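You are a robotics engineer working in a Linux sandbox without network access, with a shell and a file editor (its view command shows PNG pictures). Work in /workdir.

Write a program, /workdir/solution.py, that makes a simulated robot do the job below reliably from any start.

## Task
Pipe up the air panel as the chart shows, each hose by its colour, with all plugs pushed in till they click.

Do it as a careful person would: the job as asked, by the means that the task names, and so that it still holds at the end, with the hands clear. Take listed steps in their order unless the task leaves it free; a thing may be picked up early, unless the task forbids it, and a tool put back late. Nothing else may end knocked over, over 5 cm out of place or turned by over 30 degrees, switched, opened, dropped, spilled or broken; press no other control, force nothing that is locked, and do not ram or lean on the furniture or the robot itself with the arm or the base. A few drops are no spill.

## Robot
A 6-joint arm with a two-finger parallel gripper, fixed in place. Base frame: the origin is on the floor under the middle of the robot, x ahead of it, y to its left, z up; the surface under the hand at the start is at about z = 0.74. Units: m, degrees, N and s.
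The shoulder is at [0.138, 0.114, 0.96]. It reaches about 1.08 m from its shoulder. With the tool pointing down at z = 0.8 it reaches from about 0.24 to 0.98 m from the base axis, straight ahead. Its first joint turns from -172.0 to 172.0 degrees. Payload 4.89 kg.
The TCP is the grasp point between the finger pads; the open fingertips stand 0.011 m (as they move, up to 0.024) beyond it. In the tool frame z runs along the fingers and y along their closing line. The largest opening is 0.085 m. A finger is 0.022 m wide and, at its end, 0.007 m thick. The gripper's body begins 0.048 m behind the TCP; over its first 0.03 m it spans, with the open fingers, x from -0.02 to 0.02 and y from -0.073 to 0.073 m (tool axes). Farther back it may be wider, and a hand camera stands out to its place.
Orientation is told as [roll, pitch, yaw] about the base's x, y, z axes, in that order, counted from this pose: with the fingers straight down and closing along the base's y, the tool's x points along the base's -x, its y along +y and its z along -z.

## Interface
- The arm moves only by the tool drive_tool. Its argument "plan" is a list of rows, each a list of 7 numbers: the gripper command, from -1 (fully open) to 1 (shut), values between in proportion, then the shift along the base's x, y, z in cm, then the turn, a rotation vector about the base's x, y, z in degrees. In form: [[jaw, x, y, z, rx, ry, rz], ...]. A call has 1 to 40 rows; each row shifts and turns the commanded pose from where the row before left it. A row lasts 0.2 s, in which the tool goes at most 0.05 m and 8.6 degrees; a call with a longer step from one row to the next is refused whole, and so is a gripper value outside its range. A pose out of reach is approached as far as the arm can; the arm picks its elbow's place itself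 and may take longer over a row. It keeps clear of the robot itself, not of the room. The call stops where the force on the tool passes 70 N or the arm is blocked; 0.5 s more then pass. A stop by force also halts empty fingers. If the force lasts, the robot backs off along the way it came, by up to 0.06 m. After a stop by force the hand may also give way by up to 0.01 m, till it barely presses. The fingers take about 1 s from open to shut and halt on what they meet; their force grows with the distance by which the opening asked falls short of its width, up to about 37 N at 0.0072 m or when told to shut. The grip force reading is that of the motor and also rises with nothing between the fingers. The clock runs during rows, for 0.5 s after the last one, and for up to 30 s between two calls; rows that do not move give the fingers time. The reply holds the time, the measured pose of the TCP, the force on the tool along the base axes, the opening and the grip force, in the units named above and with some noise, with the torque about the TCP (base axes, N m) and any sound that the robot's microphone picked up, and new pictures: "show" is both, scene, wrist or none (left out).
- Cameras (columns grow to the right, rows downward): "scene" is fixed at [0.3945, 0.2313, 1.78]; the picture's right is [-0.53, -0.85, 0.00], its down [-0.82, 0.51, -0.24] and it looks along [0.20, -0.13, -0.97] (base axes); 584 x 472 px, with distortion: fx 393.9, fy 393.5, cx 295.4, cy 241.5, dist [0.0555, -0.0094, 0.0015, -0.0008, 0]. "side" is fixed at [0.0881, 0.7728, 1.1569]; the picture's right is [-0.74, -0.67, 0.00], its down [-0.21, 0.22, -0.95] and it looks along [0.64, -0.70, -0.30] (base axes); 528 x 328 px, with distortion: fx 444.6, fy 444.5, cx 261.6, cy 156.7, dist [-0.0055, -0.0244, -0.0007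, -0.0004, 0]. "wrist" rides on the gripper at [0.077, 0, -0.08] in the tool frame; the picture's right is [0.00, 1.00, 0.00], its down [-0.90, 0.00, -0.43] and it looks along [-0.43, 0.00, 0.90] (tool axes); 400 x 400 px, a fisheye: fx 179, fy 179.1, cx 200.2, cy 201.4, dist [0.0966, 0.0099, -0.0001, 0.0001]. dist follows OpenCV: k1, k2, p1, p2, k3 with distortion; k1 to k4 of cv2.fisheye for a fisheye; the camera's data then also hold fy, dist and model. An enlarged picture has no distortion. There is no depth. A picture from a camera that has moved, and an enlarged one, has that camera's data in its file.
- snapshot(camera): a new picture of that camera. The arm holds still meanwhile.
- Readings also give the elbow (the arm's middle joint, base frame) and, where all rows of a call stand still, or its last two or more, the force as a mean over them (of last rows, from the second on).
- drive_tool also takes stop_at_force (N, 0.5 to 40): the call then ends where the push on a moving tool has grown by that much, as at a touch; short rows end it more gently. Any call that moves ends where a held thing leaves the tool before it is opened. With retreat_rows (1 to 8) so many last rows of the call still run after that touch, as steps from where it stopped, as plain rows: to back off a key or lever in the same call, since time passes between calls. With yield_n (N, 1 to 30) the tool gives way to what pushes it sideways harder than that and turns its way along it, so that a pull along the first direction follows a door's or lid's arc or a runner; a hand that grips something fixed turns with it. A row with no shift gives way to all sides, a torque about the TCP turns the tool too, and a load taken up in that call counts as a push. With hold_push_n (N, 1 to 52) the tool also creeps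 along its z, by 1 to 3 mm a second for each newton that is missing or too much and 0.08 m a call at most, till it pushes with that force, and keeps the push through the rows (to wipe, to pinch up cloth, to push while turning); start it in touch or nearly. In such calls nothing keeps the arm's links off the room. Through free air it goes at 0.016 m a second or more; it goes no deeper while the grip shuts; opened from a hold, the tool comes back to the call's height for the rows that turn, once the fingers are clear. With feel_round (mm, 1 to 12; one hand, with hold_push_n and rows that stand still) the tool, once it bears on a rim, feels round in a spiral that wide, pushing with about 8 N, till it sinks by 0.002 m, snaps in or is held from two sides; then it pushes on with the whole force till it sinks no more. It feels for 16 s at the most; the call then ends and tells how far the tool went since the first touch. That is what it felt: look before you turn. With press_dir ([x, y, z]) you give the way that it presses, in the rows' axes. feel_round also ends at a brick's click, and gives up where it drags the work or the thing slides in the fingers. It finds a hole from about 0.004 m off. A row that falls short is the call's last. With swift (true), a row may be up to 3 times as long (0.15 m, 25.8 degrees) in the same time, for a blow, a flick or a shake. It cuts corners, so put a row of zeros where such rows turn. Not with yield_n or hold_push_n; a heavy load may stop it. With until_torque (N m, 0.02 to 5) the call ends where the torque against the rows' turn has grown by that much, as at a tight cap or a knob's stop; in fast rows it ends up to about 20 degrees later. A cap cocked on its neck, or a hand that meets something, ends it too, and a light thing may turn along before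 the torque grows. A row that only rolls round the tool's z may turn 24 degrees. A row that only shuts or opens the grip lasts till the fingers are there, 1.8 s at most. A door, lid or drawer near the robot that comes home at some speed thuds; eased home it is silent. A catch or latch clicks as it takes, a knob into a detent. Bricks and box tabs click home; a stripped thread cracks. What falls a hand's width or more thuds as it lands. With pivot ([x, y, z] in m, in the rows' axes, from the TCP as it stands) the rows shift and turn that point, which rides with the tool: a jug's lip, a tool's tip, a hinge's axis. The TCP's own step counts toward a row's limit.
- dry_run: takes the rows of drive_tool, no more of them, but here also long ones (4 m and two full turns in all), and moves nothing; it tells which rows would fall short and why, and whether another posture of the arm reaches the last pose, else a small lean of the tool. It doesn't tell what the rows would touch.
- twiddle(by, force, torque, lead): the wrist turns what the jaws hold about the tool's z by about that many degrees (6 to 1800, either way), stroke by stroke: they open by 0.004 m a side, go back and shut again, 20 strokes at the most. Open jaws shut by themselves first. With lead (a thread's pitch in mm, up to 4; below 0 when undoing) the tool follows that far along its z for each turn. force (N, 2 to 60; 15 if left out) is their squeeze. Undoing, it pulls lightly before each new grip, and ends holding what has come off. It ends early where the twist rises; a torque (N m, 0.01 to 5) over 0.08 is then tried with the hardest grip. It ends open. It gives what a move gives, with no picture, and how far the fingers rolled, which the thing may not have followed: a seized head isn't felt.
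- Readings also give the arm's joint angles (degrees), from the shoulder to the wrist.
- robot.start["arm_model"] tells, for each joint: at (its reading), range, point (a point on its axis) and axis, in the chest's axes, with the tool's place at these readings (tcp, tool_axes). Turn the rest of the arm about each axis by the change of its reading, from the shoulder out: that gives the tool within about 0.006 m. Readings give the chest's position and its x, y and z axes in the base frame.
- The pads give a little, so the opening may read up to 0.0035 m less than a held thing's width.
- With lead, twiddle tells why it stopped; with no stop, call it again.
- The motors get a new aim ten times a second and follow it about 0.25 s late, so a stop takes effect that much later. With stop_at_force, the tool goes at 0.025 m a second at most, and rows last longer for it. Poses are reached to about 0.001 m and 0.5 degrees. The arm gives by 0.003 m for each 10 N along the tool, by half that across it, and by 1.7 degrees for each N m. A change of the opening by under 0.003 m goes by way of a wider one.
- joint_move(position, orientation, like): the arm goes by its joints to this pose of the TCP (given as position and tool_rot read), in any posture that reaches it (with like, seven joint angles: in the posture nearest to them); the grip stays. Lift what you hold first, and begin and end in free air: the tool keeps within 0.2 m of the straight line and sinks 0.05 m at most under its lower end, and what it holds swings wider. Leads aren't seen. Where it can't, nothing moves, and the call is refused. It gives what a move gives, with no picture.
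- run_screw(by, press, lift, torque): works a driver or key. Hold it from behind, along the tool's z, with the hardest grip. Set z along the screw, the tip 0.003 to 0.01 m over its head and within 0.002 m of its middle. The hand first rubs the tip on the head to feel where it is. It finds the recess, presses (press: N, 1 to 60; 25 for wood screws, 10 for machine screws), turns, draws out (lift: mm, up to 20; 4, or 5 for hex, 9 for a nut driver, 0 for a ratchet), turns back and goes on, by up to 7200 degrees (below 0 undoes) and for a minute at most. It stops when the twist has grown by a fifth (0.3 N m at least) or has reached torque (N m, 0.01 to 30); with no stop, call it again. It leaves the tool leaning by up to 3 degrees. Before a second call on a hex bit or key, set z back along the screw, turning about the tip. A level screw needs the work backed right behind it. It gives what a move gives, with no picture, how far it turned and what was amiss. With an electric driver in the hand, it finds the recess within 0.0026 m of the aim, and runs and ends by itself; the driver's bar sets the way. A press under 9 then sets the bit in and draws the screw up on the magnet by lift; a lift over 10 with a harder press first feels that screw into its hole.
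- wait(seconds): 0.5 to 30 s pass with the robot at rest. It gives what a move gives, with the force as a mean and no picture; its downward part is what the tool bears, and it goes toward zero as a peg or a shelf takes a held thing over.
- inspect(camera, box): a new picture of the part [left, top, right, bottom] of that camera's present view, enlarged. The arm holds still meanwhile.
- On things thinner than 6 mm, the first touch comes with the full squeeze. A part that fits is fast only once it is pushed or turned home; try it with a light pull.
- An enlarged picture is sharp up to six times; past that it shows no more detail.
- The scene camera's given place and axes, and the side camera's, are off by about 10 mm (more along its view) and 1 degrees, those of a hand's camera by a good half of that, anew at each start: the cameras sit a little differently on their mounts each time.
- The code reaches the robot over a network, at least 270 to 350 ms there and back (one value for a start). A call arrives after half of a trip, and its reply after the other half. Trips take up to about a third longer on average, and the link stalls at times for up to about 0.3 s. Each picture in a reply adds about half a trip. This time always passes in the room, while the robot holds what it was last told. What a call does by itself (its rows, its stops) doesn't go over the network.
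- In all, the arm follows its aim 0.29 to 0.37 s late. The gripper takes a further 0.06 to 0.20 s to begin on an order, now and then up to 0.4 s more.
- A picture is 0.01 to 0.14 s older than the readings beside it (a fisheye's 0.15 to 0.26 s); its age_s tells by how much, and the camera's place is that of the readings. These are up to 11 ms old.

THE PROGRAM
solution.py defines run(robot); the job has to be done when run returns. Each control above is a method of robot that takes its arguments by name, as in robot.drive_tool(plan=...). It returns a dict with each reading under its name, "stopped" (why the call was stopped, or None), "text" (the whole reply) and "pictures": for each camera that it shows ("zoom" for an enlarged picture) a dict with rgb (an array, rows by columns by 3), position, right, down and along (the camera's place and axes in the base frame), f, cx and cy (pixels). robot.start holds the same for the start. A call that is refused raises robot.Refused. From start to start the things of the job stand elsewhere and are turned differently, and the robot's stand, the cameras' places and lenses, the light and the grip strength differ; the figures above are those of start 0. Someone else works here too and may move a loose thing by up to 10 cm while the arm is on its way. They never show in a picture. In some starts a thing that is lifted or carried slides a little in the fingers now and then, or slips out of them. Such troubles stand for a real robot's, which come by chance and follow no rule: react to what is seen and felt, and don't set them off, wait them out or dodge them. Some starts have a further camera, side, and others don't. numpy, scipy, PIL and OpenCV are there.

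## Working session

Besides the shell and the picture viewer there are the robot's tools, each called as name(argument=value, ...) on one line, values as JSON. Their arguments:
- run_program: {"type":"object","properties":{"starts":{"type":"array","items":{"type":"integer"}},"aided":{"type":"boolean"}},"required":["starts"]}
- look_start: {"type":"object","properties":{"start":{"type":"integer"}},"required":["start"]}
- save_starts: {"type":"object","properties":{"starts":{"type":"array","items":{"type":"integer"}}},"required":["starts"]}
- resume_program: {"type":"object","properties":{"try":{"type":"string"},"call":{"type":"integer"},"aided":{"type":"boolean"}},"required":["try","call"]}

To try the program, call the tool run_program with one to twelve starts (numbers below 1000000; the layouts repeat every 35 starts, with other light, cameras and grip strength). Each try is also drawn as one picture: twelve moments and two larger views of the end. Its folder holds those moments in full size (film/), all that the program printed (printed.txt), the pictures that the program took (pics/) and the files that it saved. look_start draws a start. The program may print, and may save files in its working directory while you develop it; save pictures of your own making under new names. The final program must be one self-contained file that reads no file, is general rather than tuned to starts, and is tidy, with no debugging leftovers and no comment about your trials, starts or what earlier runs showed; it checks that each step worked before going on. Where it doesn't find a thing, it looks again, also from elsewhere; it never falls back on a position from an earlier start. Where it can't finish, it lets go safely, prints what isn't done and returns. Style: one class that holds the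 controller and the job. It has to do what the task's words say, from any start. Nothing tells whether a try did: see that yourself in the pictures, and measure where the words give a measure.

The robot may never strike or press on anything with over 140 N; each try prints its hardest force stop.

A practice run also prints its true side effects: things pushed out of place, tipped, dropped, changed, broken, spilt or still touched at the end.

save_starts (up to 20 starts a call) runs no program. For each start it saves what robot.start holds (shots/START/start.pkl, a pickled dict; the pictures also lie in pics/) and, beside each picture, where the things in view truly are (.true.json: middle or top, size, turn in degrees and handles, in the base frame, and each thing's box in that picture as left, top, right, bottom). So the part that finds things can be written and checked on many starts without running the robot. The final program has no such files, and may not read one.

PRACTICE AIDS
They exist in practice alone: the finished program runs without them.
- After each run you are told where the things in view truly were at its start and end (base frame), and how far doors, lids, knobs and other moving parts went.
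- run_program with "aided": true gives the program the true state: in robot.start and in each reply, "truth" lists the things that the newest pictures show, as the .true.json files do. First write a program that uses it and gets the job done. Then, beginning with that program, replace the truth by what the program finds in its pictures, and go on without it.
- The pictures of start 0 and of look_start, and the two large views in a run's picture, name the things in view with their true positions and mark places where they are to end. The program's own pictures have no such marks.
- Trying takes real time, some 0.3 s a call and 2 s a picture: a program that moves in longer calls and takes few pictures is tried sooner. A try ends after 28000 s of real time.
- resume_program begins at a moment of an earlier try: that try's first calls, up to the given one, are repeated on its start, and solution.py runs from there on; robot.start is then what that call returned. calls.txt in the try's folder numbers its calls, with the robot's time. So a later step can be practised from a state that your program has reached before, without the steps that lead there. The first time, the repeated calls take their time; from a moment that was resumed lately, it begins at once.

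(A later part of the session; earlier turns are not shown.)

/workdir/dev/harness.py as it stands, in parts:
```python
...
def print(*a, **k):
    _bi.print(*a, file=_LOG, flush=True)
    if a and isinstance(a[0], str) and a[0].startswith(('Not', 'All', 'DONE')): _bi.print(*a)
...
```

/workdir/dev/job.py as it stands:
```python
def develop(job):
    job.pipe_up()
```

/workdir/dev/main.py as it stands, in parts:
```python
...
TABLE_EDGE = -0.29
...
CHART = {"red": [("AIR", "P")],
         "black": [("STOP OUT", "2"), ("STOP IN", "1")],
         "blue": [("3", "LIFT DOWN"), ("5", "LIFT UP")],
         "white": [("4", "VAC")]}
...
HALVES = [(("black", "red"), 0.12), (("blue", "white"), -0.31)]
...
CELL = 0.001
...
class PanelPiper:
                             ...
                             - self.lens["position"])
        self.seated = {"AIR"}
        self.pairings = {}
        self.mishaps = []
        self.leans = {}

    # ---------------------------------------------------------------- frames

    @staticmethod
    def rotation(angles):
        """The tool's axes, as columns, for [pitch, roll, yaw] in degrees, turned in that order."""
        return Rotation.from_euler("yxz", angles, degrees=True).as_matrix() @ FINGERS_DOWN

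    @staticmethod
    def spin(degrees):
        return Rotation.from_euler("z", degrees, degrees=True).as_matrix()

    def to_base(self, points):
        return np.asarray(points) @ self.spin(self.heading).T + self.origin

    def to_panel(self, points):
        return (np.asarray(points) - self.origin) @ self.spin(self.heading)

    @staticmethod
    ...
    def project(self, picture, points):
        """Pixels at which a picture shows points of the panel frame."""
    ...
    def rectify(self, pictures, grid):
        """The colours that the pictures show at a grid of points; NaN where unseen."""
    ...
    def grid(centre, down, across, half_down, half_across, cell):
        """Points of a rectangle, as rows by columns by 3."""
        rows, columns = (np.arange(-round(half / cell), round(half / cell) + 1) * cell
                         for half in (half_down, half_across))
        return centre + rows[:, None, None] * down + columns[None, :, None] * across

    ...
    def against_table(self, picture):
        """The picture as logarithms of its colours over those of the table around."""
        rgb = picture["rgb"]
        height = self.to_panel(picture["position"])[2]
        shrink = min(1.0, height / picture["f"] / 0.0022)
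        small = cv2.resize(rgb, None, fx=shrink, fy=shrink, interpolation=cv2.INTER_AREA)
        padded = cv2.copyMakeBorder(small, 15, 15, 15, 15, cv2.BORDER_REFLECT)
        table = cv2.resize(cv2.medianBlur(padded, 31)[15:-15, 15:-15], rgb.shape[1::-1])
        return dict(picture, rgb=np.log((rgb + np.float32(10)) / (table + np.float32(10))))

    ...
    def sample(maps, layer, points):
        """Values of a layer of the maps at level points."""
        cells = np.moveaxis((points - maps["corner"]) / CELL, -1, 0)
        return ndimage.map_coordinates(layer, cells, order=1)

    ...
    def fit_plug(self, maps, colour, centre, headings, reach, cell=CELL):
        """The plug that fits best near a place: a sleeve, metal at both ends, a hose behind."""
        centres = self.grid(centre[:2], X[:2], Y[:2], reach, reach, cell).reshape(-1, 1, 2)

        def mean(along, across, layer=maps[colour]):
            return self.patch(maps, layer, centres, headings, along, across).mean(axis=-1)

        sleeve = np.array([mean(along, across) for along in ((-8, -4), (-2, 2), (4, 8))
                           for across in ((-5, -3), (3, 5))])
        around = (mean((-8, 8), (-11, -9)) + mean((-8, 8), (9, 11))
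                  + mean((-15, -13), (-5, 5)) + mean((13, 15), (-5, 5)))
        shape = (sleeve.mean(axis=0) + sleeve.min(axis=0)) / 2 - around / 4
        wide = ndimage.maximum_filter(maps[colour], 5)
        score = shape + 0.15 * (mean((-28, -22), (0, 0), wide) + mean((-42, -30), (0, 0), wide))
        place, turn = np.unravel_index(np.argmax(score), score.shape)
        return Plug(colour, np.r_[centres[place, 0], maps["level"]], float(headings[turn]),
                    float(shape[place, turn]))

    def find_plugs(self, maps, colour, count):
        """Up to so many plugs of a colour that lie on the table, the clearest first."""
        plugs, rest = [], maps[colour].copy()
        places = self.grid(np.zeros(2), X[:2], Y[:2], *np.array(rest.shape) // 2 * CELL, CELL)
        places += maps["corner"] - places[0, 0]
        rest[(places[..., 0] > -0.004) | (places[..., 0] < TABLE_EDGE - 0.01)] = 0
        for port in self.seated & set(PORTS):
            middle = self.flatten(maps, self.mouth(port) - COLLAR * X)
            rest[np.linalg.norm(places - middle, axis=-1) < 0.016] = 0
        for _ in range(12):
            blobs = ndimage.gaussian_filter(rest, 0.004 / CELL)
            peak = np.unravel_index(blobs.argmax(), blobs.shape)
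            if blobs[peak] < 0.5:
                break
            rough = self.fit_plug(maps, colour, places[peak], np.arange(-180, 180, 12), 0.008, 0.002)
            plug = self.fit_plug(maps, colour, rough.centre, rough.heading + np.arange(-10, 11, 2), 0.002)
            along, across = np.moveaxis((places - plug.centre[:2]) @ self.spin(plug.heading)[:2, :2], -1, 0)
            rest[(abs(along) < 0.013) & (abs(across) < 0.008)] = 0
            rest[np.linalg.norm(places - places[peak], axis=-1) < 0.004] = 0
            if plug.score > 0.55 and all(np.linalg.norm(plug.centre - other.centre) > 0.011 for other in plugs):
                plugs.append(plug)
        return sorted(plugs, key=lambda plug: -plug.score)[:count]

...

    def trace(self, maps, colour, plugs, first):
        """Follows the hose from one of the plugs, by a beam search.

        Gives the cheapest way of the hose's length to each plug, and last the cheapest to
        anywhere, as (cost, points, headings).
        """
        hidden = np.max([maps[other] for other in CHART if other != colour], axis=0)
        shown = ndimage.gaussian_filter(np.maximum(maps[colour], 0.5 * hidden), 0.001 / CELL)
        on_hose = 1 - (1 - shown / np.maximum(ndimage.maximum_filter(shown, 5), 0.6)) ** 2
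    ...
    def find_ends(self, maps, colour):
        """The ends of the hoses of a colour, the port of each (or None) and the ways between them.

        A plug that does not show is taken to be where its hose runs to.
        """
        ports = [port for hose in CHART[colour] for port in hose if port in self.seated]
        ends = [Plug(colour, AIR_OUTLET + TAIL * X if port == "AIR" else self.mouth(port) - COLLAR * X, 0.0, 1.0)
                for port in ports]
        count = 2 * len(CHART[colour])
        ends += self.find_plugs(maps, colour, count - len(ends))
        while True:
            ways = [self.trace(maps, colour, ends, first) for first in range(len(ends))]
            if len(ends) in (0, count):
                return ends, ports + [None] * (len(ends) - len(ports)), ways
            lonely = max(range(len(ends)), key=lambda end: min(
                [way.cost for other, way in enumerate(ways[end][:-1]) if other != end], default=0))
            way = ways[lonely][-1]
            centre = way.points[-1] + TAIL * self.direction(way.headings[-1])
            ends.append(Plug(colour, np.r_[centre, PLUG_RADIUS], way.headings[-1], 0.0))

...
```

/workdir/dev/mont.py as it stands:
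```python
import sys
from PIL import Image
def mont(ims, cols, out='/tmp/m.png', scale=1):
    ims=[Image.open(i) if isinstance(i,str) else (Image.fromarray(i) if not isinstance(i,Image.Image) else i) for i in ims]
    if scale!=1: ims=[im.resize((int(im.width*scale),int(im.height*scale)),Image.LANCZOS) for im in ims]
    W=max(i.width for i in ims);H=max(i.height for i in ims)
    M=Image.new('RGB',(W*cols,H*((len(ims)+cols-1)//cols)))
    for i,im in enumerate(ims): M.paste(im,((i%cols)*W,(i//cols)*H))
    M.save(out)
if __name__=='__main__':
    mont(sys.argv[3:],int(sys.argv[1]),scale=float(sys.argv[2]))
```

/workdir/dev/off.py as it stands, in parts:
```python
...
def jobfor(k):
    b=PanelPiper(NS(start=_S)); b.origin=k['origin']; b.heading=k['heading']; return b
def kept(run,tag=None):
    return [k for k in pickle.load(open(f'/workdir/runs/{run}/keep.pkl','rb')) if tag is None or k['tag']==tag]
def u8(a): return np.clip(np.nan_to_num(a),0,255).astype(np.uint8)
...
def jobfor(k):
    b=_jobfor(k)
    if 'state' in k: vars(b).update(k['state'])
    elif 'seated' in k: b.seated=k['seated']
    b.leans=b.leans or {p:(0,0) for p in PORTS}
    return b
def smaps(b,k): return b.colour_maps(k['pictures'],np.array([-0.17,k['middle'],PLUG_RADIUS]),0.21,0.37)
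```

```bash
cd /workdir/dev; cat harness.py build.sh rs.py lg.sh off.py sv.py; cat t18.py
```

```text
# ---- development harness
import copy as _copy, base64 as _b64, pickle as _pickle, traceback as _tb, builtins as _bi
_LOG = open('log.txt', 'w'); KEEP = []
def print(*a, **k):
    _bi.print(*a, file=_LOG, flush=True)
    if a and isinstance(a[0], str) and a[0].startswith(('Not', 'All', 'DONE')): _bi.print(*a)
def keep(tag, job, **data):
    KEEP.append(dict(tag=tag, origin=job.origin.copy(), heading=job.heading, call=job.robot.n, state=_copy.deepcopy({k: v for k, v in vars(job).items() if k not in ('robot', 'reply', 'lens')}), **data))
class _Logged:
    def __init__(s, robot): s._r = robot; s.start = robot.start; s.Refused = robot.Refused; s.n = 0; s.truth = None
    def __getattr__(s, name):
        def call(**kw):
            r = getattr(s._r, name)(**kw); s.n += 1; s.truth = r.get('truth')
            if name == 'drive_tool':
                extra = [l for l in r['text'].split('\n') if not l.startswith(('t:','position','tool_rot','force:','torque','opening','grip_force','joint','elbow','chest','mean'))]
                print(f"   #{s.n} t{r['t']} n{len(kw['plan'])} p{r['position']} r{r['tool_rot']} F{r['force']} o{r['opening']} e{r['joint angles'][3]}", str(extra or '')[:200])
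            elif name != 'dry_run' or 'short' in r['text']: print(f"   #{s.n} {name}", r['text'][:110] if name == 'dry_run' else '')
            return r
        return call
def run(robot):
    if 'RESUME' in globals():
        job = PanelPiper.__new__(PanelPiper); vars(job).update(_pickle.loads(_b64.b64decode(RESUME)))
        job.lens['rgb'] = np.zeros(job.lens['rgb'], np.uint8)
        job.robot = _Logged(robot); job.reply = robot.start; job.adopt_pose()
    else: job = PanelPiper(_Logged(robot))
    try: develop(job)
    except Exception:
        print(_tb.format_exc()); _bi.print(_tb.format_exc()[-600:])
    finally: _pickle.dump(KEEP, open('keep.pkl', 'wb'))
#!/bin/bash
cd /workdir; cat dev/main.py dev/harness.py ${1:-dev/job.py} > solution.py; python3 -m py_compile solution.py
# rs.py RUN SURVEY_CALL 'python line(s) for develop' : builds solution.py to resume before that survey; prints the call to resume at
from off import *
import base64,re,subprocess,ast
run,call=sys.argv[1],int(sys.argv[2]); s=int(run.split('start')[1])
k=[k for k in kept(run,'survey') if k['call']==call][0]
lens=json.load(open(f'/workdir/runs/{run}/pics/000_wrist.json')) if False else None
st=pickle.load(open(f'/workdir/shots/{s}/start.pkl','rb')); b=PanelPiper(NS(start=st))
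state={q:v for q,v in vars(b).items() if q not in ('robot','reply')}
state['lens']=dict(state['lens'],rgb=state['lens']['rgb'].shape)
if 'state' in k: state.update(k['state'])
else:
    l=open(f'/workdir/runs/{run}/log.txt').read(); e=re.search(r'calib \[.*?\] \S+ \[(.*?)\]',l).group(1)
    state.update(origin=k['origin'],heading=k['heading'],seated=k['seated'],camera_error=np.array(e.split(),float)/1000,jaw=1-2*.024/.085)
open('/workdir/dev/jobr.py','w').write(f"RESUME={base64.b64encode(pickle.dumps(state))!r}\ndef develop(job):\n    job.leans = job.leans or {{port: job.lean_for(port) for port in PORTS}}\n    {sys.argv[3]}\n")
subprocess.run(['/workdir/dev/build.sh','dev/jobr.py']); print('resume',run,'call',call-2)
#!/bin/bash
# compact log: decisions + calls that stopped / heard
grep -vE "^   #[0-9]+ (inspect|t.* e[0-9.]+ $)" /workdir/runs/$1/log.txt | sed -e 's/np.float64(\([^)]*\))/\1/g' -e 's/Plug(colour=//; s/centre=array//; s/, score=.*)//' -e 's/the force on the tool changed by as much.*/force/' -e 's/\(\.[0-9]\{4\}\)[0-9]*/\1/g' | cut -c1-${2:-190}
import sys,pickle,glob,time; sys.path.insert(0,'/workdir/dev')
from main import *
from mont import mont
from types import SimpleNamespace as NS
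_S=pickle.load(open('/workdir/shots/0/start.pkl','rb'))
def jobfor(k):
    b=PanelPiper(NS(start=_S)); b.origin=k['origin']; b.heading=k['heading']; return b
def kept(run,tag=None):
    return [k for k in pickle.load(open(f'/workdir/runs/{run}/keep.pkl','rb')) if tag is None or k['tag']==tag]
def u8(a): return np.clip(np.nan_to_num(a),0,255).astype(np.uint8)
import json
def truth_plugs(s,b):
    d=json.load(open(f'/workdir/shots/{s}/pics/000_scene.true.json'))
    return [(t['name'].split()[0], b.to_panel(np.array(t['centre']))) for t in d['things'] if t['name'].endswith('plug')]
import main as _m
_m.keep=lambda *a,**k:None
_jobfor=jobfor
def jobfor(k):
    b=_jobfor(k)
    if 'state' in k: vars(b).update(k['state'])
    elif 'seated' in k: b.seated=k['seated']
    b.leans=b.leans or {p:(0,0) for p in PORTS}
    return b
def smaps(b,k): return b.colour_maps(k['pictures'],np.array([-0.17,k['middle'],PLUG_RADIUS]),0.21,0.37)
# sv.py run tag [first last] : montage of kept pictures
from off import *
run,tag=sys.argv[1:3]; ks=kept(run,tag)
if len(sys.argv)>3: ks=[ks[int(i)] for i in sys.argv[3:]]
out=[]
for k in ks:
    b=jobfor(k)
    if tag=='survey':
        g=b.grid(np.array([-0.14,k['middle'],0.007]),-X,-Y,0.18,0.36,0.001 if len(ks)<=6 else 0.0014); im=u8(b.rectify(k['pictures'],g))
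    else: im=cv2.resize(k['pictures'][0]['rgb'],(360,360))
    im=np.ascontiguousarray(im); cv2.putText(im,f"#{k['call']} {k.get('port','')}",(5,im.shape[0]-8),0,0.5,(255,255,0),1); out.append(im)
mont(out,(2 if len(ks)<=6 else 3) if tag=='survey' else 4,out=f'/tmp/{tag}.png')
from off import *
out=[]
for run,call,col in (('011_start25',116,'black'),('011_start13',205,'blue'),('011_start13',29,'black'),('011_start8',130,'black'),('011_start31',49,'black'),('011_start8',130,'red')):
    k=[k for k in kept(run,'survey') if k['call']==call][0]; b=jobfor(k); m=smaps(b,k)
    t0=time.time(); steps=b.steps_for(m,col); print(run,round(time.time()-t0,1),[(round(s.rank,1),s.port,s.plug.centre[:2].round(2).tolist(),len(s.way.points)) for s in steps])
    im=np.ascontiguousarray(u8(b.rectify(k['pictures'],b.grid(np.array([-0.17,k['middle'],.007]),X,Y,0.21,0.37,CELL))))
    px=lambda p: tuple(int(v) for v in np.round((p[:2]-m['corner'])/CELL)[::-1])
    for s in steps:
        if s.port: continue
        cv2.polylines(im,[np.array([px(p) for p in s.way.points])],False,(0,255,0),1)
        class Stop(Exception): pass
        orig=b.plan_tug
        def pt(*a):
            r=orig(*a)
            if r: cv2.arrowedLine(im,px(r[0]),px(r[2]),(255,0,255),2)
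            return None
        b.plan_tug=pt; b.tug(m,s.plug,s.way,s.anchor); b.plan_tug=orig
    out.append(im[::-1,::-1])
mont(out,2)
```

```bash
cd /workdir/dev; cat > t19.py <<'E'
from off import *
run,call,col=sys.argv[1],int(sys.argv[2]),sys.argv[3]
k=[k for k in kept(run,'survey') if k['call']==call][0]; b=jobfor(k); m=smaps(b,k)
ps=b.find_plugs(m,col,6); print(ps)
im=np.ascontiguousarray(u8(b.rectify(k['pictures'],b.grid(np.array([-0.17,k['middle'],.007]),X,Y,0.21,0.37,CELL))))
mm=np.ascontiguousarray(np.dstack([u8(m[col]*255)]*3))
px=lambda p: tuple(int(v) for v in np.round((p[:2]-m['corner'])/CELL)[::-1])
for p in ps: cv2.arrowedLine(mm,px(p.centre),px(p.centre+0.028*b.spin(p.heading)@X),(255,0,0),1)
o=np.vstack([im[::-1,::-1],mm[::-1,::-1]])
cv2.imwrite('/tmp/a.png',cv2.resize(o,None,fx=1.3,fy=1.3)[...,::-1])
E
python3 t19.py 011_start31 49 black; python3 -c "
import json;d=json.load(open('/workdir/shots/0/pics/000_scene.true.json'));print([t for t in d['things'] if 'plug' in t['name']][:2]); print([t['name'] for t in d['things']]); print([t for t in d['things'] if 'hose' in t['name']][:1])"
```

```text
[Plug(colour='black', centre=array([-0.196,  0.092,  0.007]), heading=-98.0, score=0.9687941670417786), Plug(colour='black', centre=array([-0.251,  0.101,  0.007]), heading=-98.0, score=0.9542704820632935), Plug(colour='black', centre=array([-0.095,  0.047,  0.007]), heading=-66.0, score=0.6238152384757996)]
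[{'name': 'black hose plug', 'centre': [0.647, 0.402, 0.747], 'size': [0.014, 0.014, 0.046], 'yaw': 149.0, 'tilt': 90, 'foot_top_z': [0.739, 0.755], 'box': [187, 280, 205, 285]}, {'name': 'black hose plug', 'centre': [0.702, 0.39, 0.747], 'size': [0.014, 0.014, 0.046], 'yaw': -9.0, 'tilt': 91, 'foot_top_z': [0.739, 0.755], 'box': [182, 256, 197, 269]}]
['black air hose', 'black hose plug', 'black hose plug', 'black air hose', 'black hose plug', 'black hose plug', 'blue air hose', 'blue hose plug', 'blue hose plug', 'white air hose', 'white hose plug', 'white hose plug', 'blue air hose', 'blue hose plug', 'blue hose plug', 'red air hose']
[{'name': 'black air hose', 'centre': [0.699, 0.522, 0.746], 'corners': [[0.738, 0.608, 0.742], [0.699, 0.619, 0.743], [0.658, 0.419, 0.747], [0.698, 0.41, 0.747]], 'top_z': 0.751, 'box': [105, 268, 187, 314]}]
```

View /tmp/a.png

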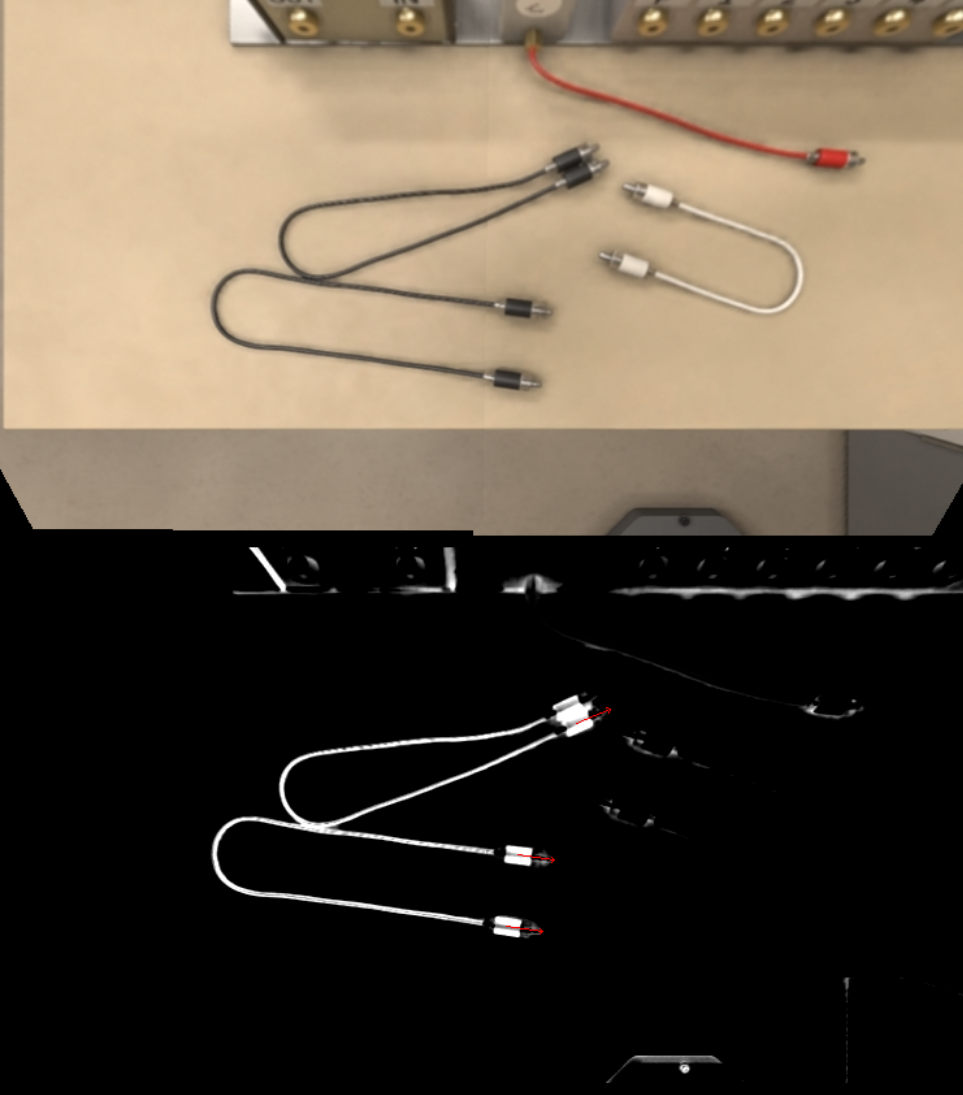

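```bash
cd /workdir/dev; python3 - <<'E'
s=open('main.py').read()
s=s.replace('''        around = (mean((-8, 8), (-11, -9)) + mean((-8, 8), (9, 11))
                  + mean((-15, -13), (-5, 5)) + mean((13, 15), (-5, 5)))
''','''        sides = np.sort([mean((-8, 8), (-11, -9)), mean((-8, 8), (9, 11))], axis=0)
        around = 1.5 * sides[0] + 0.5 * sides[1] + mean((-15, -13), (-5, 5)) + mean((13, 15), (-5, 5))
''')
s=s.replace('''        plugs, rest = [], maps[colour].copy()
''','''        plugs, rest, maps = [], maps[colour].copy(), dict(maps)
''')
s=s.replace('''            rest[(abs(along) < 0.013) & (abs(across) < 0.008)] = 0
            rest[np.linalg.norm(places - places[peak], axis=-1) < 0.004] = 0
            if plug.score > 0.55 and all(np.linalg.norm(plug.centre - other.centre) > 0.011 for other in plugs):
                plugs.append(plug)
''','''            sleeve = (abs(along) < 0.013) & (abs(across) < 0.0075)
            rest[sleeve | (np.linalg.norm(places - places[peak], axis=-1) < 0.004)] = 0
            if plug.score > 0.55:
                plugs.append(plug)
                maps[colour] = maps[colour] * ~sleeve
''')
s=s.replace('''            lonely = max(range(len(ends)), key=lambda end: min(
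                [way.cost for other, way in enumerate(ways[end][:-1]) if other != end], default=0))
            way = ways[lonely][-1]
''','''            nearest = [min((way for other, way in enumerate(row[:-1]) if other != end),
                           key=lambda way: way.cost, default=row[-1]) for end, row in enumerate(ways)]
            lonely = np.argmax([way.cost for way in nearest])
            rest = maps[colour]
            if len(ends) == 3:
                rest = rest * (1 - 0.5 * self.stroke(maps, min(nearest, key=lambda way: way.cost).points))
            way = self.trace(dict(maps, **{colour: rest}), colour, ends, lonely)[-1]
''')
s=s.replace('''    def trace(self, maps, colour, plugs, first):''','''    @staticmethod
    def stroke(maps, points):
        """A layer that is 1 along a hose through these points."""
        layer = np.zeros(maps["things"].shape, np.uint8)
        cells = np.round((points - maps["corner"]) / CELL).astype(np.int32)
        return cv2.polylines(layer, [cells[:, ::-1]], False, 1, 7)

    def trace(self, maps, colour, plugs, first):''')
open('main.py','w').write(s)
E
python3 t19.py 011_start31 49 black; cat > t20.py <<'E'
# score distribution over all kept surveys
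from off import *
import os
for run in sorted(os.listdir('/workdir/runs')):
    if not run.startswith(tuple(sys.argv[1:])): continue
    for k in kept(run,'survey'):
        b=jobfor(k); m=smaps(b,k); o=[]
        for col in HALVES[k['middle']<0][0]:
            n=sum(p not in b.seated for h in CHART[col] for p in h); ps=b.find_plugs(m,col,9)
            sc=[round(p.score,2) for p in ps]
            if len(ps)!=n or (sc and min(sc)<0.68): o.append((col,n,sc))
        if o: print(run,k['call'],o)
E
python3 t20.py 011 010
```

```text
[Plug(colour='black', centre=array([-0.196,  0.092,  0.007]), heading=-98.0, score=0.968908429145813), Plug(colour='black', centre=array([-0.251,  0.101,  0.007]), heading=-98.0, score=0.9545115828514099), Plug(colour='black', centre=array([-0.083,  0.055,  0.007]), heading=-64.0, score=0.7791824340820312), Plug(colour='black', centre=array([-0.095,  0.047,  0.007]), heading=-66.0, score=0.7456146478652954)]
010_start32 49 [('black', 3, [0.82, 0.75, 0.63])]
010_start32 69 [('black', 2, [0.91, 0.67, 0.6])]
010_start32 89 [('black', 2, [0.92, 0.7, 0.57])]
010_start32 109 [('black', 1, [])]
010_start32 159 [('blue', 3, [1.0, 1.0, 1.0, 0.57])]
011_start0 139 [('blue', 4, [1.0, 1.0, 1.0, 1.0, 0.55])]
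011_start0 179 [('blue', 2, [1.0, 0.86, 0.59])]
011_start0 199 [('blue', 2, [1.0, 0.86, 0.6])]
011_start13 89 [('black', 3, [0.94, 0.84, 0.61])]
011_start13 109 [('black', 2, [0.83, 0.64])]
011_start13 114 [('black', 2, [0.83, 0.64])]
011_start13 205 [('blue', 2, [1.0])]
011_start13 225 [('blue', 2, [0.77])]
011_start13 245 [('blue', 2, [1.0])]
011_start13 249 [('blue', 2, [1.0])]
011_start13 253 [('blue', 2, [1.0])]
011_start13 257 [('blue', 2, [1.0])]
011_start13 261 [('blue', 2, [1.0])]
011_start13 265 [('blue', 2, [1.0])]
011_start13 269 [('blue', 2, [1.0])]
011_start13 273 [('blue', 2, [1.0])]
011_start25 130 [('black', 1, [])]
011_start25 134 [('black', 1, [])]
011_start25 138 [('black', 1, [])]
011_start25 142 [('black', 1, [])]
011_start25 146 [('black', 1, [])]
011_start25 150 [('black', 1, [])]
011_start25 154 [('black', 1, [])]
011_start25 275 [('white', 2, [0.7])]
011_start29 162 [('white', 2, [0.87, 0.76, 0.74])]
011_start29 202 [('white', 2, [0.95, 0.82, 0.58])]
011_start29 222 [('white', 1, [0.82, 0.72, 0.67])]
011_start29 242 [('white', 1, [0.87, 0.71])]
011_start29 262 [('white', 0, [0.69])]
011_start29 282 [('white', 0, [0.76])]
011_start31 109 [('white', 2, [0.87, 0.85, 0.57])]
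011_start31 129 [('white', 2, [0.88, 0.84, 0.69])]
011_start31 149 [('white', 2, [0.88, 0.85, 0.65])]
011_start31 169 [('white', 1, [0.79, 0.62])]
011_start31 189 [('white', 1, [0.78, 0.77])]
011_start31 209 [('white', 0, [0.65])]
011_start31 229 [('white', 0, [0.58])]
011_start8 150 [('black', 0, [0.82])]
011_start8 155 [('black', 0, [0.82])]
011_start8 160 [('black', 0, [0.82])]
011_start8 165 [('black', 0, [0.82])]
011_start8 170 [('black', 0, [0.82])]
```

```bash
cd /workdir/dev; cat > t21.py <<'E'
from off import *
out=[]
for run,call,col in (('011_start29',222,'white'),('011_start31',189,'white'),('010_start32',69,'black'),('011_start0',179,'blue'),('010_start32',49,'black'),('011_start13',109,'black'),('010_start32',109,'black')):
    k=[k for k in kept(run,'survey') if k['call']==call][0]; b=jobfor(k); m=smaps(b,k)
    for p in b.find_plugs(m,col,9):
        R=b.spin(p.heading); g=b.grid(p.centre,-R[:,1],R[:,0],0.025,0.05,0.0004)
        im=u8(b.rectify(k['pictures'],g)); mm=np.dstack([u8(255*b.sample(m,m[col],g[...,:2]))]*3)
        im=np.ascontiguousarray(np.vstack([im,mm])); cv2.putText(im,f"{run[4:]} {p.score:.2f} {p.centre[:2].round(2)}",(2,12),0,0.4,(255,0,0),1); out.append(im)
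mont(out,5,out='/tmp/a.png')
E
python3 t21.py
```

```text
(no output)
```

View /tmp/a.png

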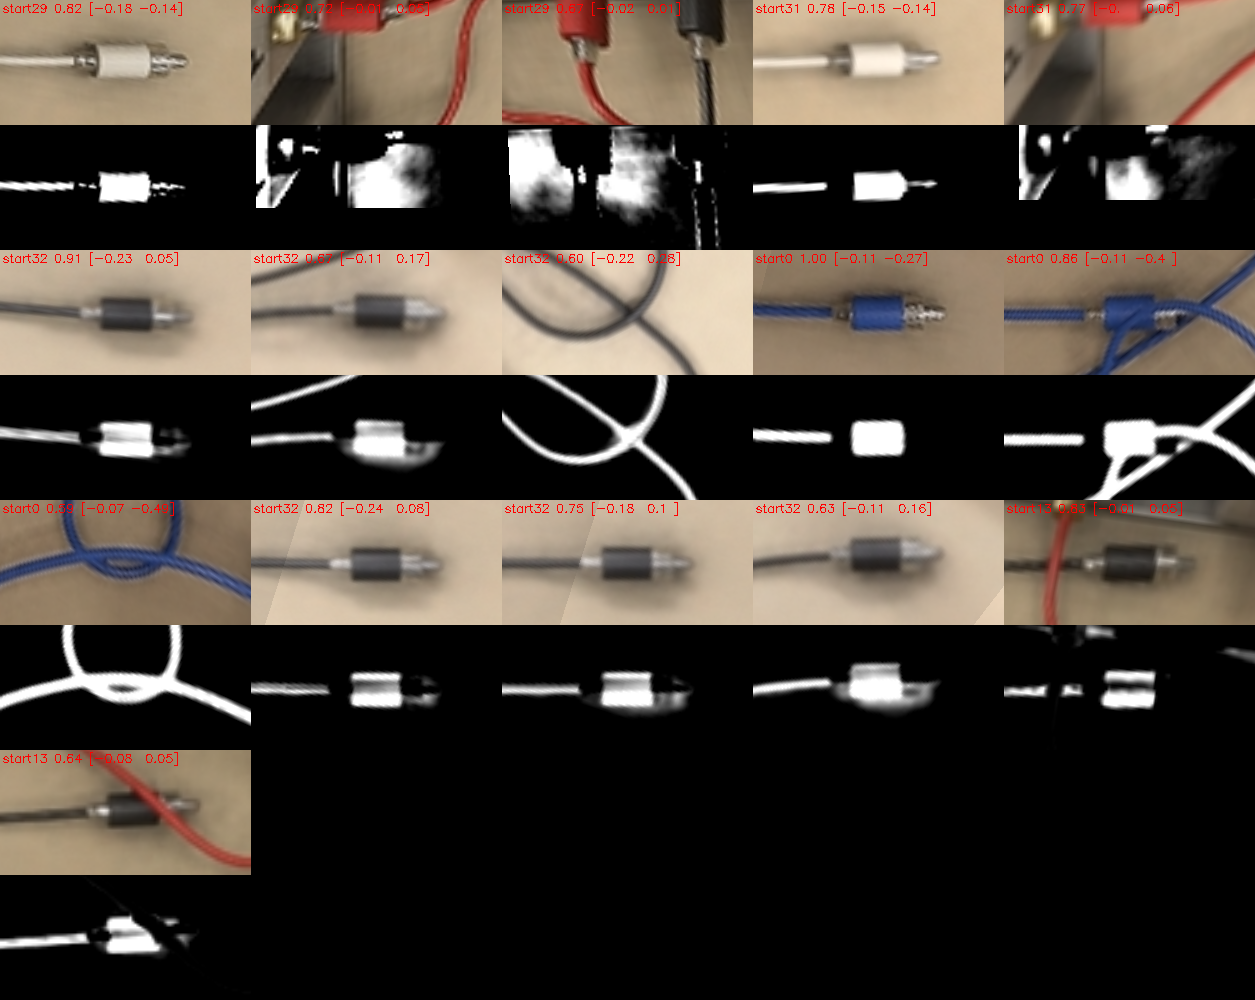

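```bash
cd /workdir/dev; python3 - <<'E'
s=open('main.py').read()
s=s.replace('''        sides = np.sort([mean((-8, 8), (-11, -9)), mean((-8, 8), (9, 11))], axis=0)
        around = 1.5 * sides[0] + 0.5 * sides[1] + mean((-15, -13), (-5, 5)) + mean((13, 15), (-5, 5))
''','''        around = (mean((-8, 8), (-11, -9)) + mean((-8, 8), (9, 11))
                  + mean((-15, -13), (-5, 5)) + mean((13, 15), (-5, 5)))
''')
old=s[s.index('        padded = cv2.copyMakeBorder(small'):s.index('        return dict(picture, rgb=np.log')]
new='''        corners = [[x, y, 0] for x, y in ((TABLE_EDGE, -0.8), (TABLE_EDGE, 0.6), (-0.005, 0.6), (-0.005, -0.8))]
        outline = self.project(picture, np.linspace(corners, np.roll(corners, -1, axis=0), 20, axis=1))
        on_table = cv2.fillPoly(np.zeros(small.shape[:2], np.uint8),
                                [np.clip(shrink * outline, -1e4, 1e4).reshape(-1, 2).astype(np.int32)], 1)
        padded, on_table = np.pad(small, ((15, 15), (15, 15), (0, 0))), np.pad(on_table, 15)
        # Black and white in turns leave a median as it is.
        padded[on_table == 0] = 255 * (np.indices(on_table.shape).sum(axis=0) % 2)[on_table == 0, None]
        table = cv2.resize(cv2.medianBlur(padded, 31)[15:-15, 15:-15], rgb.shape[1::-1])
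'''
s=s.replace(old,new)
open('main.py','w').write(s)
h=open('harness.py').read()
h=h.replace("s.truth = r.get('truth')","s.truth = r.get('truth'); s.truths = (s.truths + [s.truth])[-2:]").replace("s.truth = None","s.truth = None; s.truths = []")
h=h.replace("call=job.robot.n,","call=job.robot.n, truths=list(job.robot.truths),")
open('harness.py','w').write(h)
E
python3 t19.py 011_start29 222 white;python3 t20.py 011 010 | grep -v "\[\])\]$"
```

```text
[Plug(colour='white', centre=array([-0.175, -0.136,  0.007]), heading=100.0, score=0.8214476704597473)]
010_start32 49 [('black', 3, [0.82, 0.72, 0.61])]
010_start32 69 [('black', 2, [0.91, 0.65, 0.59])]
010_start32 89 [('black', 2, [0.92, 0.68, 0.56])]
010_start32 159 [('blue', 3, [1.0, 1.0, 1.0, 0.57])]
011_start0 179 [('blue', 2, [1.0, 0.81, 0.59])]
011_start0 199 [('blue', 2, [1.0, 0.81, 0.6])]
011_start13 89 [('black', 3, [0.94, 0.89, 0.61])]
011_start13 109 [('black', 2, [0.89, 0.63])]
011_start13 114 [('black', 2, [0.89, 0.64])]
011_start13 205 [('blue', 2, [1.0])]
011_start13 225 [('blue', 2, [0.77])]
011_start13 245 [('blue', 2, [1.0])]
011_start13 249 [('blue', 2, [1.0])]
011_start13 253 [('blue', 2, [1.0])]
011_start13 257 [('blue', 2, [1.0])]
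011_start13 261 [('blue', 2, [1.0])]
011_start13 265 [('blue', 2, [1.0])]
011_start13 269 [('blue', 2, [1.0])]
011_start13 273 [('blue', 2, [1.0])]
011_start25 275 [('white', 2, [0.7])]
011_start31 49 [('black', 4, [0.97, 0.95, 0.78, 0.62])]
011_start31 69 [('black', 4, [0.96, 0.96, 0.72, 0.61])]
011_start31 73 [('black', 4, [0.97, 0.95, 0.71, 0.64])]
011_start31 77 [('black', 4, [0.97, 0.95, 0.72, 0.64])]
011_start31 81 [('black', 4, [0.97, 0.95, 0.71, 0.64])]
011_start31 85 [('black', 4, [0.97, 0.95, 0.71, 0.65])]
011_start31 89 [('black', 4, [0.97, 0.95, 0.72, 0.65])]
011_start31 93 [('black', 4, [0.97, 0.95, 0.71, 0.65])]
011_start31 97 [('black', 4, [0.97, 0.95, 0.72, 0.64])]
011_start31 101 [('black', 4, [0.97, 0.95, 0.71, 0.64])]
011_start31 105 [('black', 4, [0.97, 0.95, 0.72, 0.65])]
011_start8 150 [('black', 0, [0.82])]
011_start8 155 [('black', 0, [0.82])]
011_start8 160 [('black', 0, [0.82])]
011_start8 165 [('black', 0, [0.82])]
011_start8 170 [('black', 0, [0.82])]
```

View /tmp/a.png

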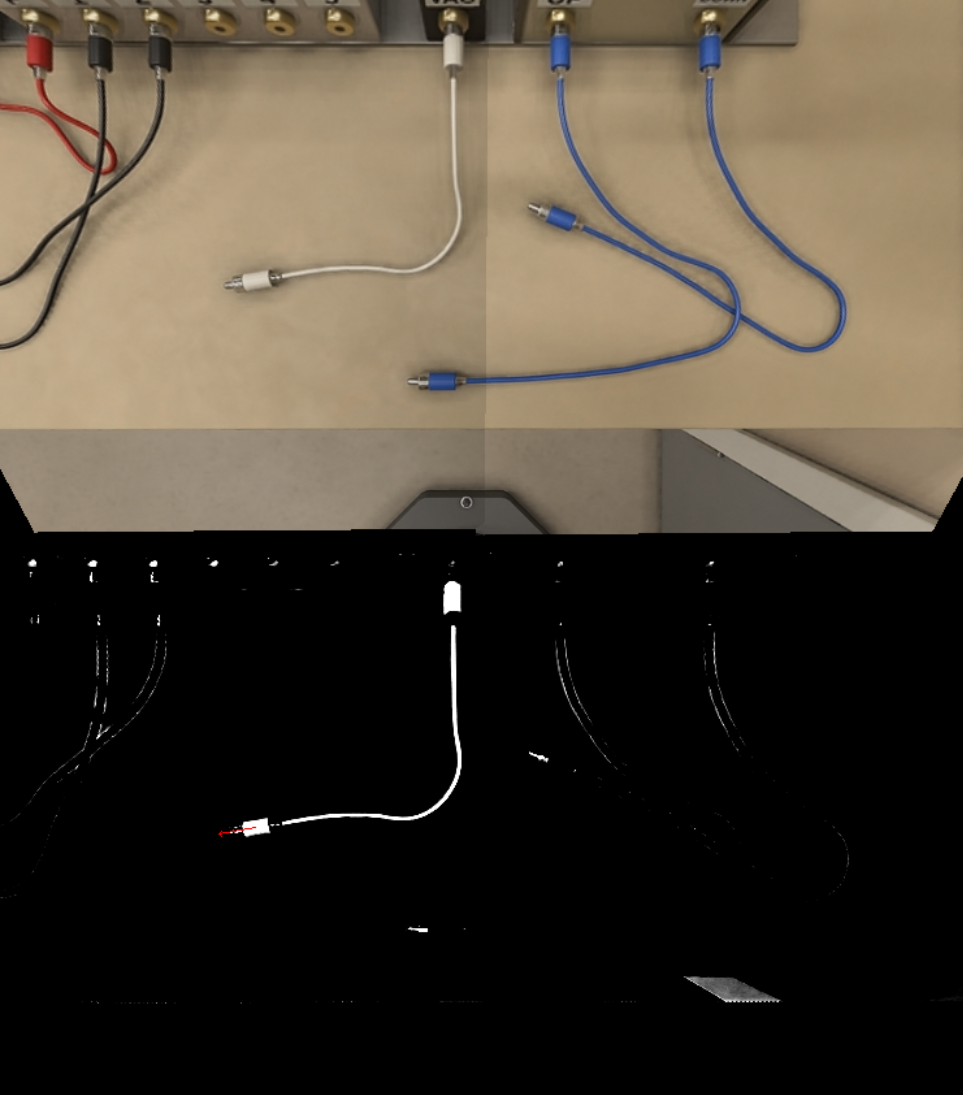

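```bash
cd /workdir/dev; python3 rs.py 011_start13 29 'm=job.survey(0.12); st=[s for s in job.steps_for(m,"black") if not s.port][0]; job.tug(m,st.plug,st.way,st.anchor); job.survey(0.12)'
```

```text
resume 011_start13 call 27
```

resume_program(try="011_start13", call=27)

```text
start 13: the program ran to its end; ended at 77 s after 27 calls; force stops 0; side effects: none; picture: runs/012_start13/film.png
truly, at the start (base frame, m): black air hose middle [0.513, 0.453, 0.74]; black hose plug middle [0.545, 0.318, 0.747], turned -153.0 degrees; black hose plug middle [0.595, 0.343, 0.747], turned -154.0 degrees; black air hose middle [0.73, 0.457, 0.742]; black hose plug middle [0.713, 0.319, 0.747], turned 163.0 degrees; black hose plug middle [0.769, 0.323, 0.747], turned 12.0 degrees; blue air hose middle [0.603, -0.162, 0.742]; blue hose plug middle [0.534, -0.042, 0.747], turned -151.0 degrees; blue hose plug middle [0.588, -0.024, 0.747], turned -152.0 degrees; white air hose middle [0.552, 0.052, 0.743]; white hose plug middle [0.58, 0.134, 0.747], turned -91.0 degrees; white hose plug middle [0.625, 0.1, 0.747], turned -156.0 degrees; blue air hose middle [0.678, -0.058, 0.742]; blue hose plug middle [0.688, 0.08, 0.747], turned 175.0 degrees; blue hose plug middle [0.742, 0.065, 0.747], turned 174.0 degrees; red air hose middle [0.722, 0.287, 0.746]
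truly, at the end (base frame, m): black air hose middle [0.513, 0.453, 0.74]; black hose plug middle [0.545, 0.318, 0.747], turned -153.0 degrees; black hose plug middle [0.595, 0.343, 0.747], turned -154.0 degrees; black air hose middle [0.73, 0.457, 0.742]; black hose plug middle [0.713, 0.319, 0.747], turned 163.0 degrees; black hose plug middle [0.769, 0.323, 0.747], turned 12.0 degrees; blue air hose middle [0.603, -0.162, 0.742]; blue hose plug middle [0.534, -0.042, 0.747], turned -151.0 degrees; blue hose plug middle [0.588, -0.024, 0.747], turned -152.0 degrees; white air hose middle [0.552, 0.052, 0.743]; white hose plug middle [0.58, 0.134, 0.747], turned -91.0 degrees; white hose plug middle [0.625, 0.1, 0.747], turned -156.0 degrees; blue air hose middle [0.678, -0.058, 0.742]; blue hose plug middle [0.688, 0.08, 0.747], turned 175.0 degrees; blue hose plug middle [0.742, 0.065, 0.747], turned 174.0 degrees; red air hose middle [0.722, 0.287, 0.746]
```

```bash
cd /workdir/dev; cut -c1-220 ../runs/012_start13/log.txt; python3 sv.py 012_start13 survey
```

```text
   #13 t52.8 n3 p[0.6749, 0.3943, 1.041] r[0.1, 0.3, -0.1] F[-0.8, 0.7, 0.3] o0.0244 e62.6 
   #14 inspect 
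   #15 inspect 
black [([-0.192, 0.072], -64, 0.94), ([-0.243, 0.048], -68, 0.92), ([-0.073, 0.049], -82, 0.91), ([-0.017, 0.052], -86, 0.9)]
ways [(np.float64(41.2), (1, 0, 3, 2)), (np.float64(70.0), (2, 3, 0, 1)), (np.float64(70.0), (3, 2, 1, 0))]
tug 6 [-0.078  0.092  0.   ] -80.00000000000004 -> [-0.108  0.142] plug to [-0.093  0.101] 0.03300285772618564
   #17 t61.0 n13 p[0.723, 0.2909, 0.9032] r[0.2, 0.0, -80.0] F[-0.1, 0.3, -0.6] o0.0244 e77.4 
   #18 inspect 
   #20 t64.3 n7 p[0.7097, 0.3645, 0.8351] r[-0.3, 0.2, -80.1] F[0.3, -0.8, -0.5] o0.0244 e75.8 
   #21 t68.5 n16 p[0.7097, 0.3694, 0.7651] r[0.1, -0.1, -80.1] F[0.0, 0.3, -0.5] o0.0244 e77.7 
   #22 t69.7 n1 p[0.7097, 0.3694, 0.7652] r[0.1, -0.1, -80.1] F[-0.1, -0.2, 0.5] o0.0244 e77.7 
   #23 t71.5 n4 p[0.7098, 0.3715, 0.8346] r[0.0, -0.1, -80.1] F[0.2, 0.2, -0.7] o0.0244 e75.4 
   #25 t75.5 n13 p[0.6753, 0.3963, 1.0397] r[0.0, -0.2, 0.0] F[0.5, 0.2, 0.2] o0.0244 e62.9 
   #26 inspect 
   #27 inspect 
```

View /tmp/survey.png

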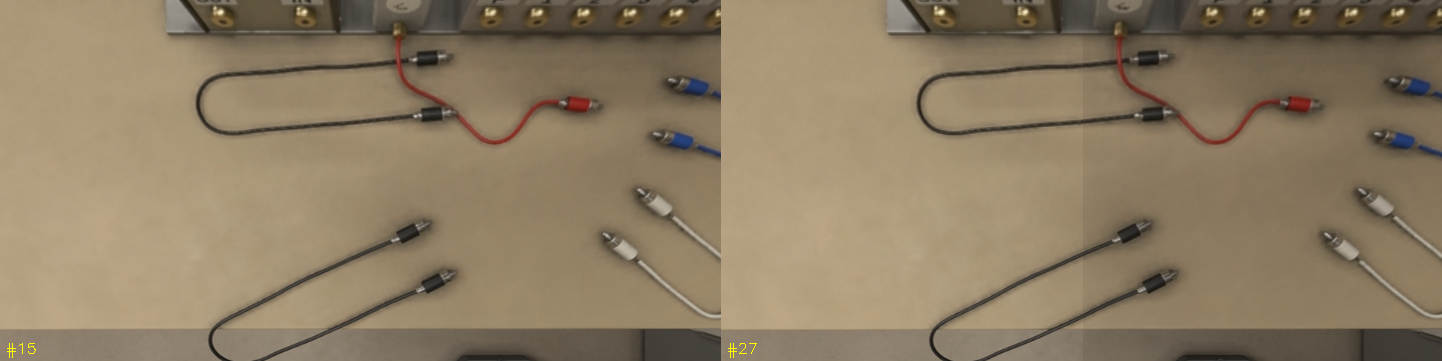

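```bash
cd /workdir/dev; ls ../runs/012_start13; sed -n '1,3p;14,30p' ../runs/012_start13/calls.txt | cut -c1-250; sed -n '/def move/,/return True/p' main_v1.py; grep -n "#2[4-9] \|#3[0-9] " ../runs/011_start13/log.txt | cut -c1-200
```

```text
calls.txt
film
film.png
keep.pkl
log.txt
pics
printed.txt
solution.py
1 1.9 s drive_tool
2 5.7 s dry_run
3 11.0 s drive_tool
14 24.4 s dry_run
15 27.4 s drive_tool
16 27.8 s inspect
17 28.8 s dry_run
18 32.4 s drive_tool
19 32.8 s inspect
20 33.7 s dry_run
21 36.9 s drive_tool
22 37.1 s inspect
23 38.0 s dry_run
24 42.2 s drive_tool
25 42.4 s inspect
26 43.2 s dry_run
27 46.6 s drive_tool
28 47.0 s dry_run
29 47.4 s dry_run
30 47.7 s dry_run
    def move(self, *poses, step=0.04, **options):
        """Goes through the poses and comes to rest; False if the arm stopped or fell short."""
        rows, self.aim, self.angles = self.rows(poses, step)
        rows += [[self.jaw, 0, 0, 0, 0, 0, 0]] * 2
        for first in range(0, len(rows), 40):
            self.reply = self.robot.drive_tool(plan=rows[first:first + 40], **options)
            if self.reply["stopped"]:
                self.adopt_pose()
                return False
        off = np.linalg.norm(self.reply["position"] - self.aim)
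        if off > 0.0018 + 0.0005 * np.linalg.norm(self.reply["force"]):
            self.adopt_pose()
            return off < 0.012
        return True
16:   #24 t43.3 n16 p[0.7224, 0.1503, 0.8837] r[33.7, -26.0, 3.8] F[-0.6, -0.4, 1.4] o0.0244 e108.6 
17:   #25 inspect 
19:   #27 t47.9 n12 p[0.6729, 0.3944, 1.0388] r[-0.2, 0.0, -0.1] F[-0.6, -0.6, -0.1] o0.0244 e63.3 
20:   #28 inspect 
21:   #29 inspect 
26:   #32 t57.2 n16 p[0.7248, 0.3257, 0.841] r[25.1, -0.2, -84.2] F[-0.2, 0.2, 0.0] o0.0244 e96.7 
27:   #33 inspect 
30:   #35 t59.8 n3 p[0.7334, 0.3255, 0.8247] r[24.8, 0.5, -86.0] F[0.6, 0.1, -0.1] o0.0244 e95.4 
31:   #36 t63.6 n14 p[0.7593, 0.3267, 0.77] r[24.8, 0.5, -86.0] F[-0.3, 0.5, -1.0] o0.0244 e91.0 
32:   #37 t65.2 n1 p[0.7596, 0.3269, 0.7704] r[24.7, 0.1, -85.9] F[-0.1, -0.6, 0.1] o0.0121 e90.8 
33:   #38 t66.9 n6 p[0.745, 0.3278, 0.8007] r[24.8, 0.1, -85.9] F[-0.7, 0.4, 1.5] o0.0 e93.2 ['stopped in row 4: the held thing left the tool; the commanded pose is now the measured one']
34:   #39 t68.5 n1 p[0.746, 0.3277, 0.7988] r[24.7, 0.1, -85.9] F[1.2, 0.7, 0.3] o0.0238 e93.2 
```

```bash
cd /workdir/dev; python3 - <<'E'
h=open('harness.py').read()
h=h.replace("""e{r['joint angles'][3]}", str""","""d{np.round((r['position']-s.job.aim)*1000,1).tolist()} e{r['joint angles'][3]}", str""")
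h=h.replace("    try: develop(job)","    job.robot.job = job\n    try: develop(job)")
open('harness.py','w').write(h)
E
python3 rs.py 011_start13 29 'm=job.survey(0.12); st=[s for s in job.steps_for(m,"black") if not s.port][0]; job.tug(m,st.plug,st.way,st.anchor); job.survey(0.12)'
```

```text
resume 011_start13 call 27
```

resume_program(try="011_start13", call=27)

```text
start 13: the program ran to its end; ended at 86 s after 29 calls; force stops 0; side effects: none; picture: runs/013_start13/film.png
truly, at the start (base frame, m): black air hose middle [0.513, 0.453, 0.74]; black hose plug middle [0.545, 0.318, 0.747], turned -153.0 degrees; black hose plug middle [0.595, 0.343, 0.747], turned -154.0 degrees; black air hose middle [0.73, 0.457, 0.742]; black hose plug middle [0.713, 0.319, 0.747], turned 163.0 degrees; black hose plug middle [0.769, 0.323, 0.747], turned 12.0 degrees; blue air hose middle [0.603, -0.162, 0.742]; blue hose plug middle [0.534, -0.042, 0.747], turned -151.0 degrees; blue hose plug middle [0.588, -0.024, 0.747], turned -152.0 degrees; white air hose middle [0.552, 0.052, 0.743]; white hose plug middle [0.58, 0.134, 0.747], turned -91.0 degrees; white hose plug middle [0.625, 0.1, 0.747], turned -156.0 degrees; blue air hose middle [0.678, -0.058, 0.742]; blue hose plug middle [0.688, 0.08, 0.747], turned 175.0 degrees; blue hose plug middle [0.742, 0.065, 0.747], turned 174.0 degrees; red air hose middle [0.722, 0.287, 0.746]
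truly, at the end (base frame, m): black air hose middle [0.513, 0.453, 0.74]; black hose plug middle [0.545, 0.318, 0.747], turned -153.0 degrees; black hose plug middle [0.595, 0.343, 0.747], turned -154.0 degrees; black air hose middle [0.724, 0.474, 0.743]; black hose plug middle [0.675, 0.358, 0.747], turned 180.0 degrees; black hose plug middle [0.769, 0.324, 0.747], turned 30.0 degrees; blue air hose middle [0.603, -0.162, 0.742]; blue hose plug middle [0.534, -0.042, 0.747], turned -151.0 degrees; blue hose plug middle [0.588, -0.024, 0.747], turned -152.0 degrees; white air hose middle [0.552, 0.052, 0.743]; white hose plug middle [0.58, 0.134, 0.747], turned -91.0 degrees; white hose plug middle [0.625, 0.1, 0.747], turned -156.0 degrees; blue air hose middle [0.678, -0.058, 0.742]; blue hose plug middle [0.688, 0.08, 0.747], turned 175.0 degrees; blue hose plug middle [0.742, 0.065, 0.747], turned 174.0 degrees; red air hose middle [0.722, 0.287, 0.746]
```

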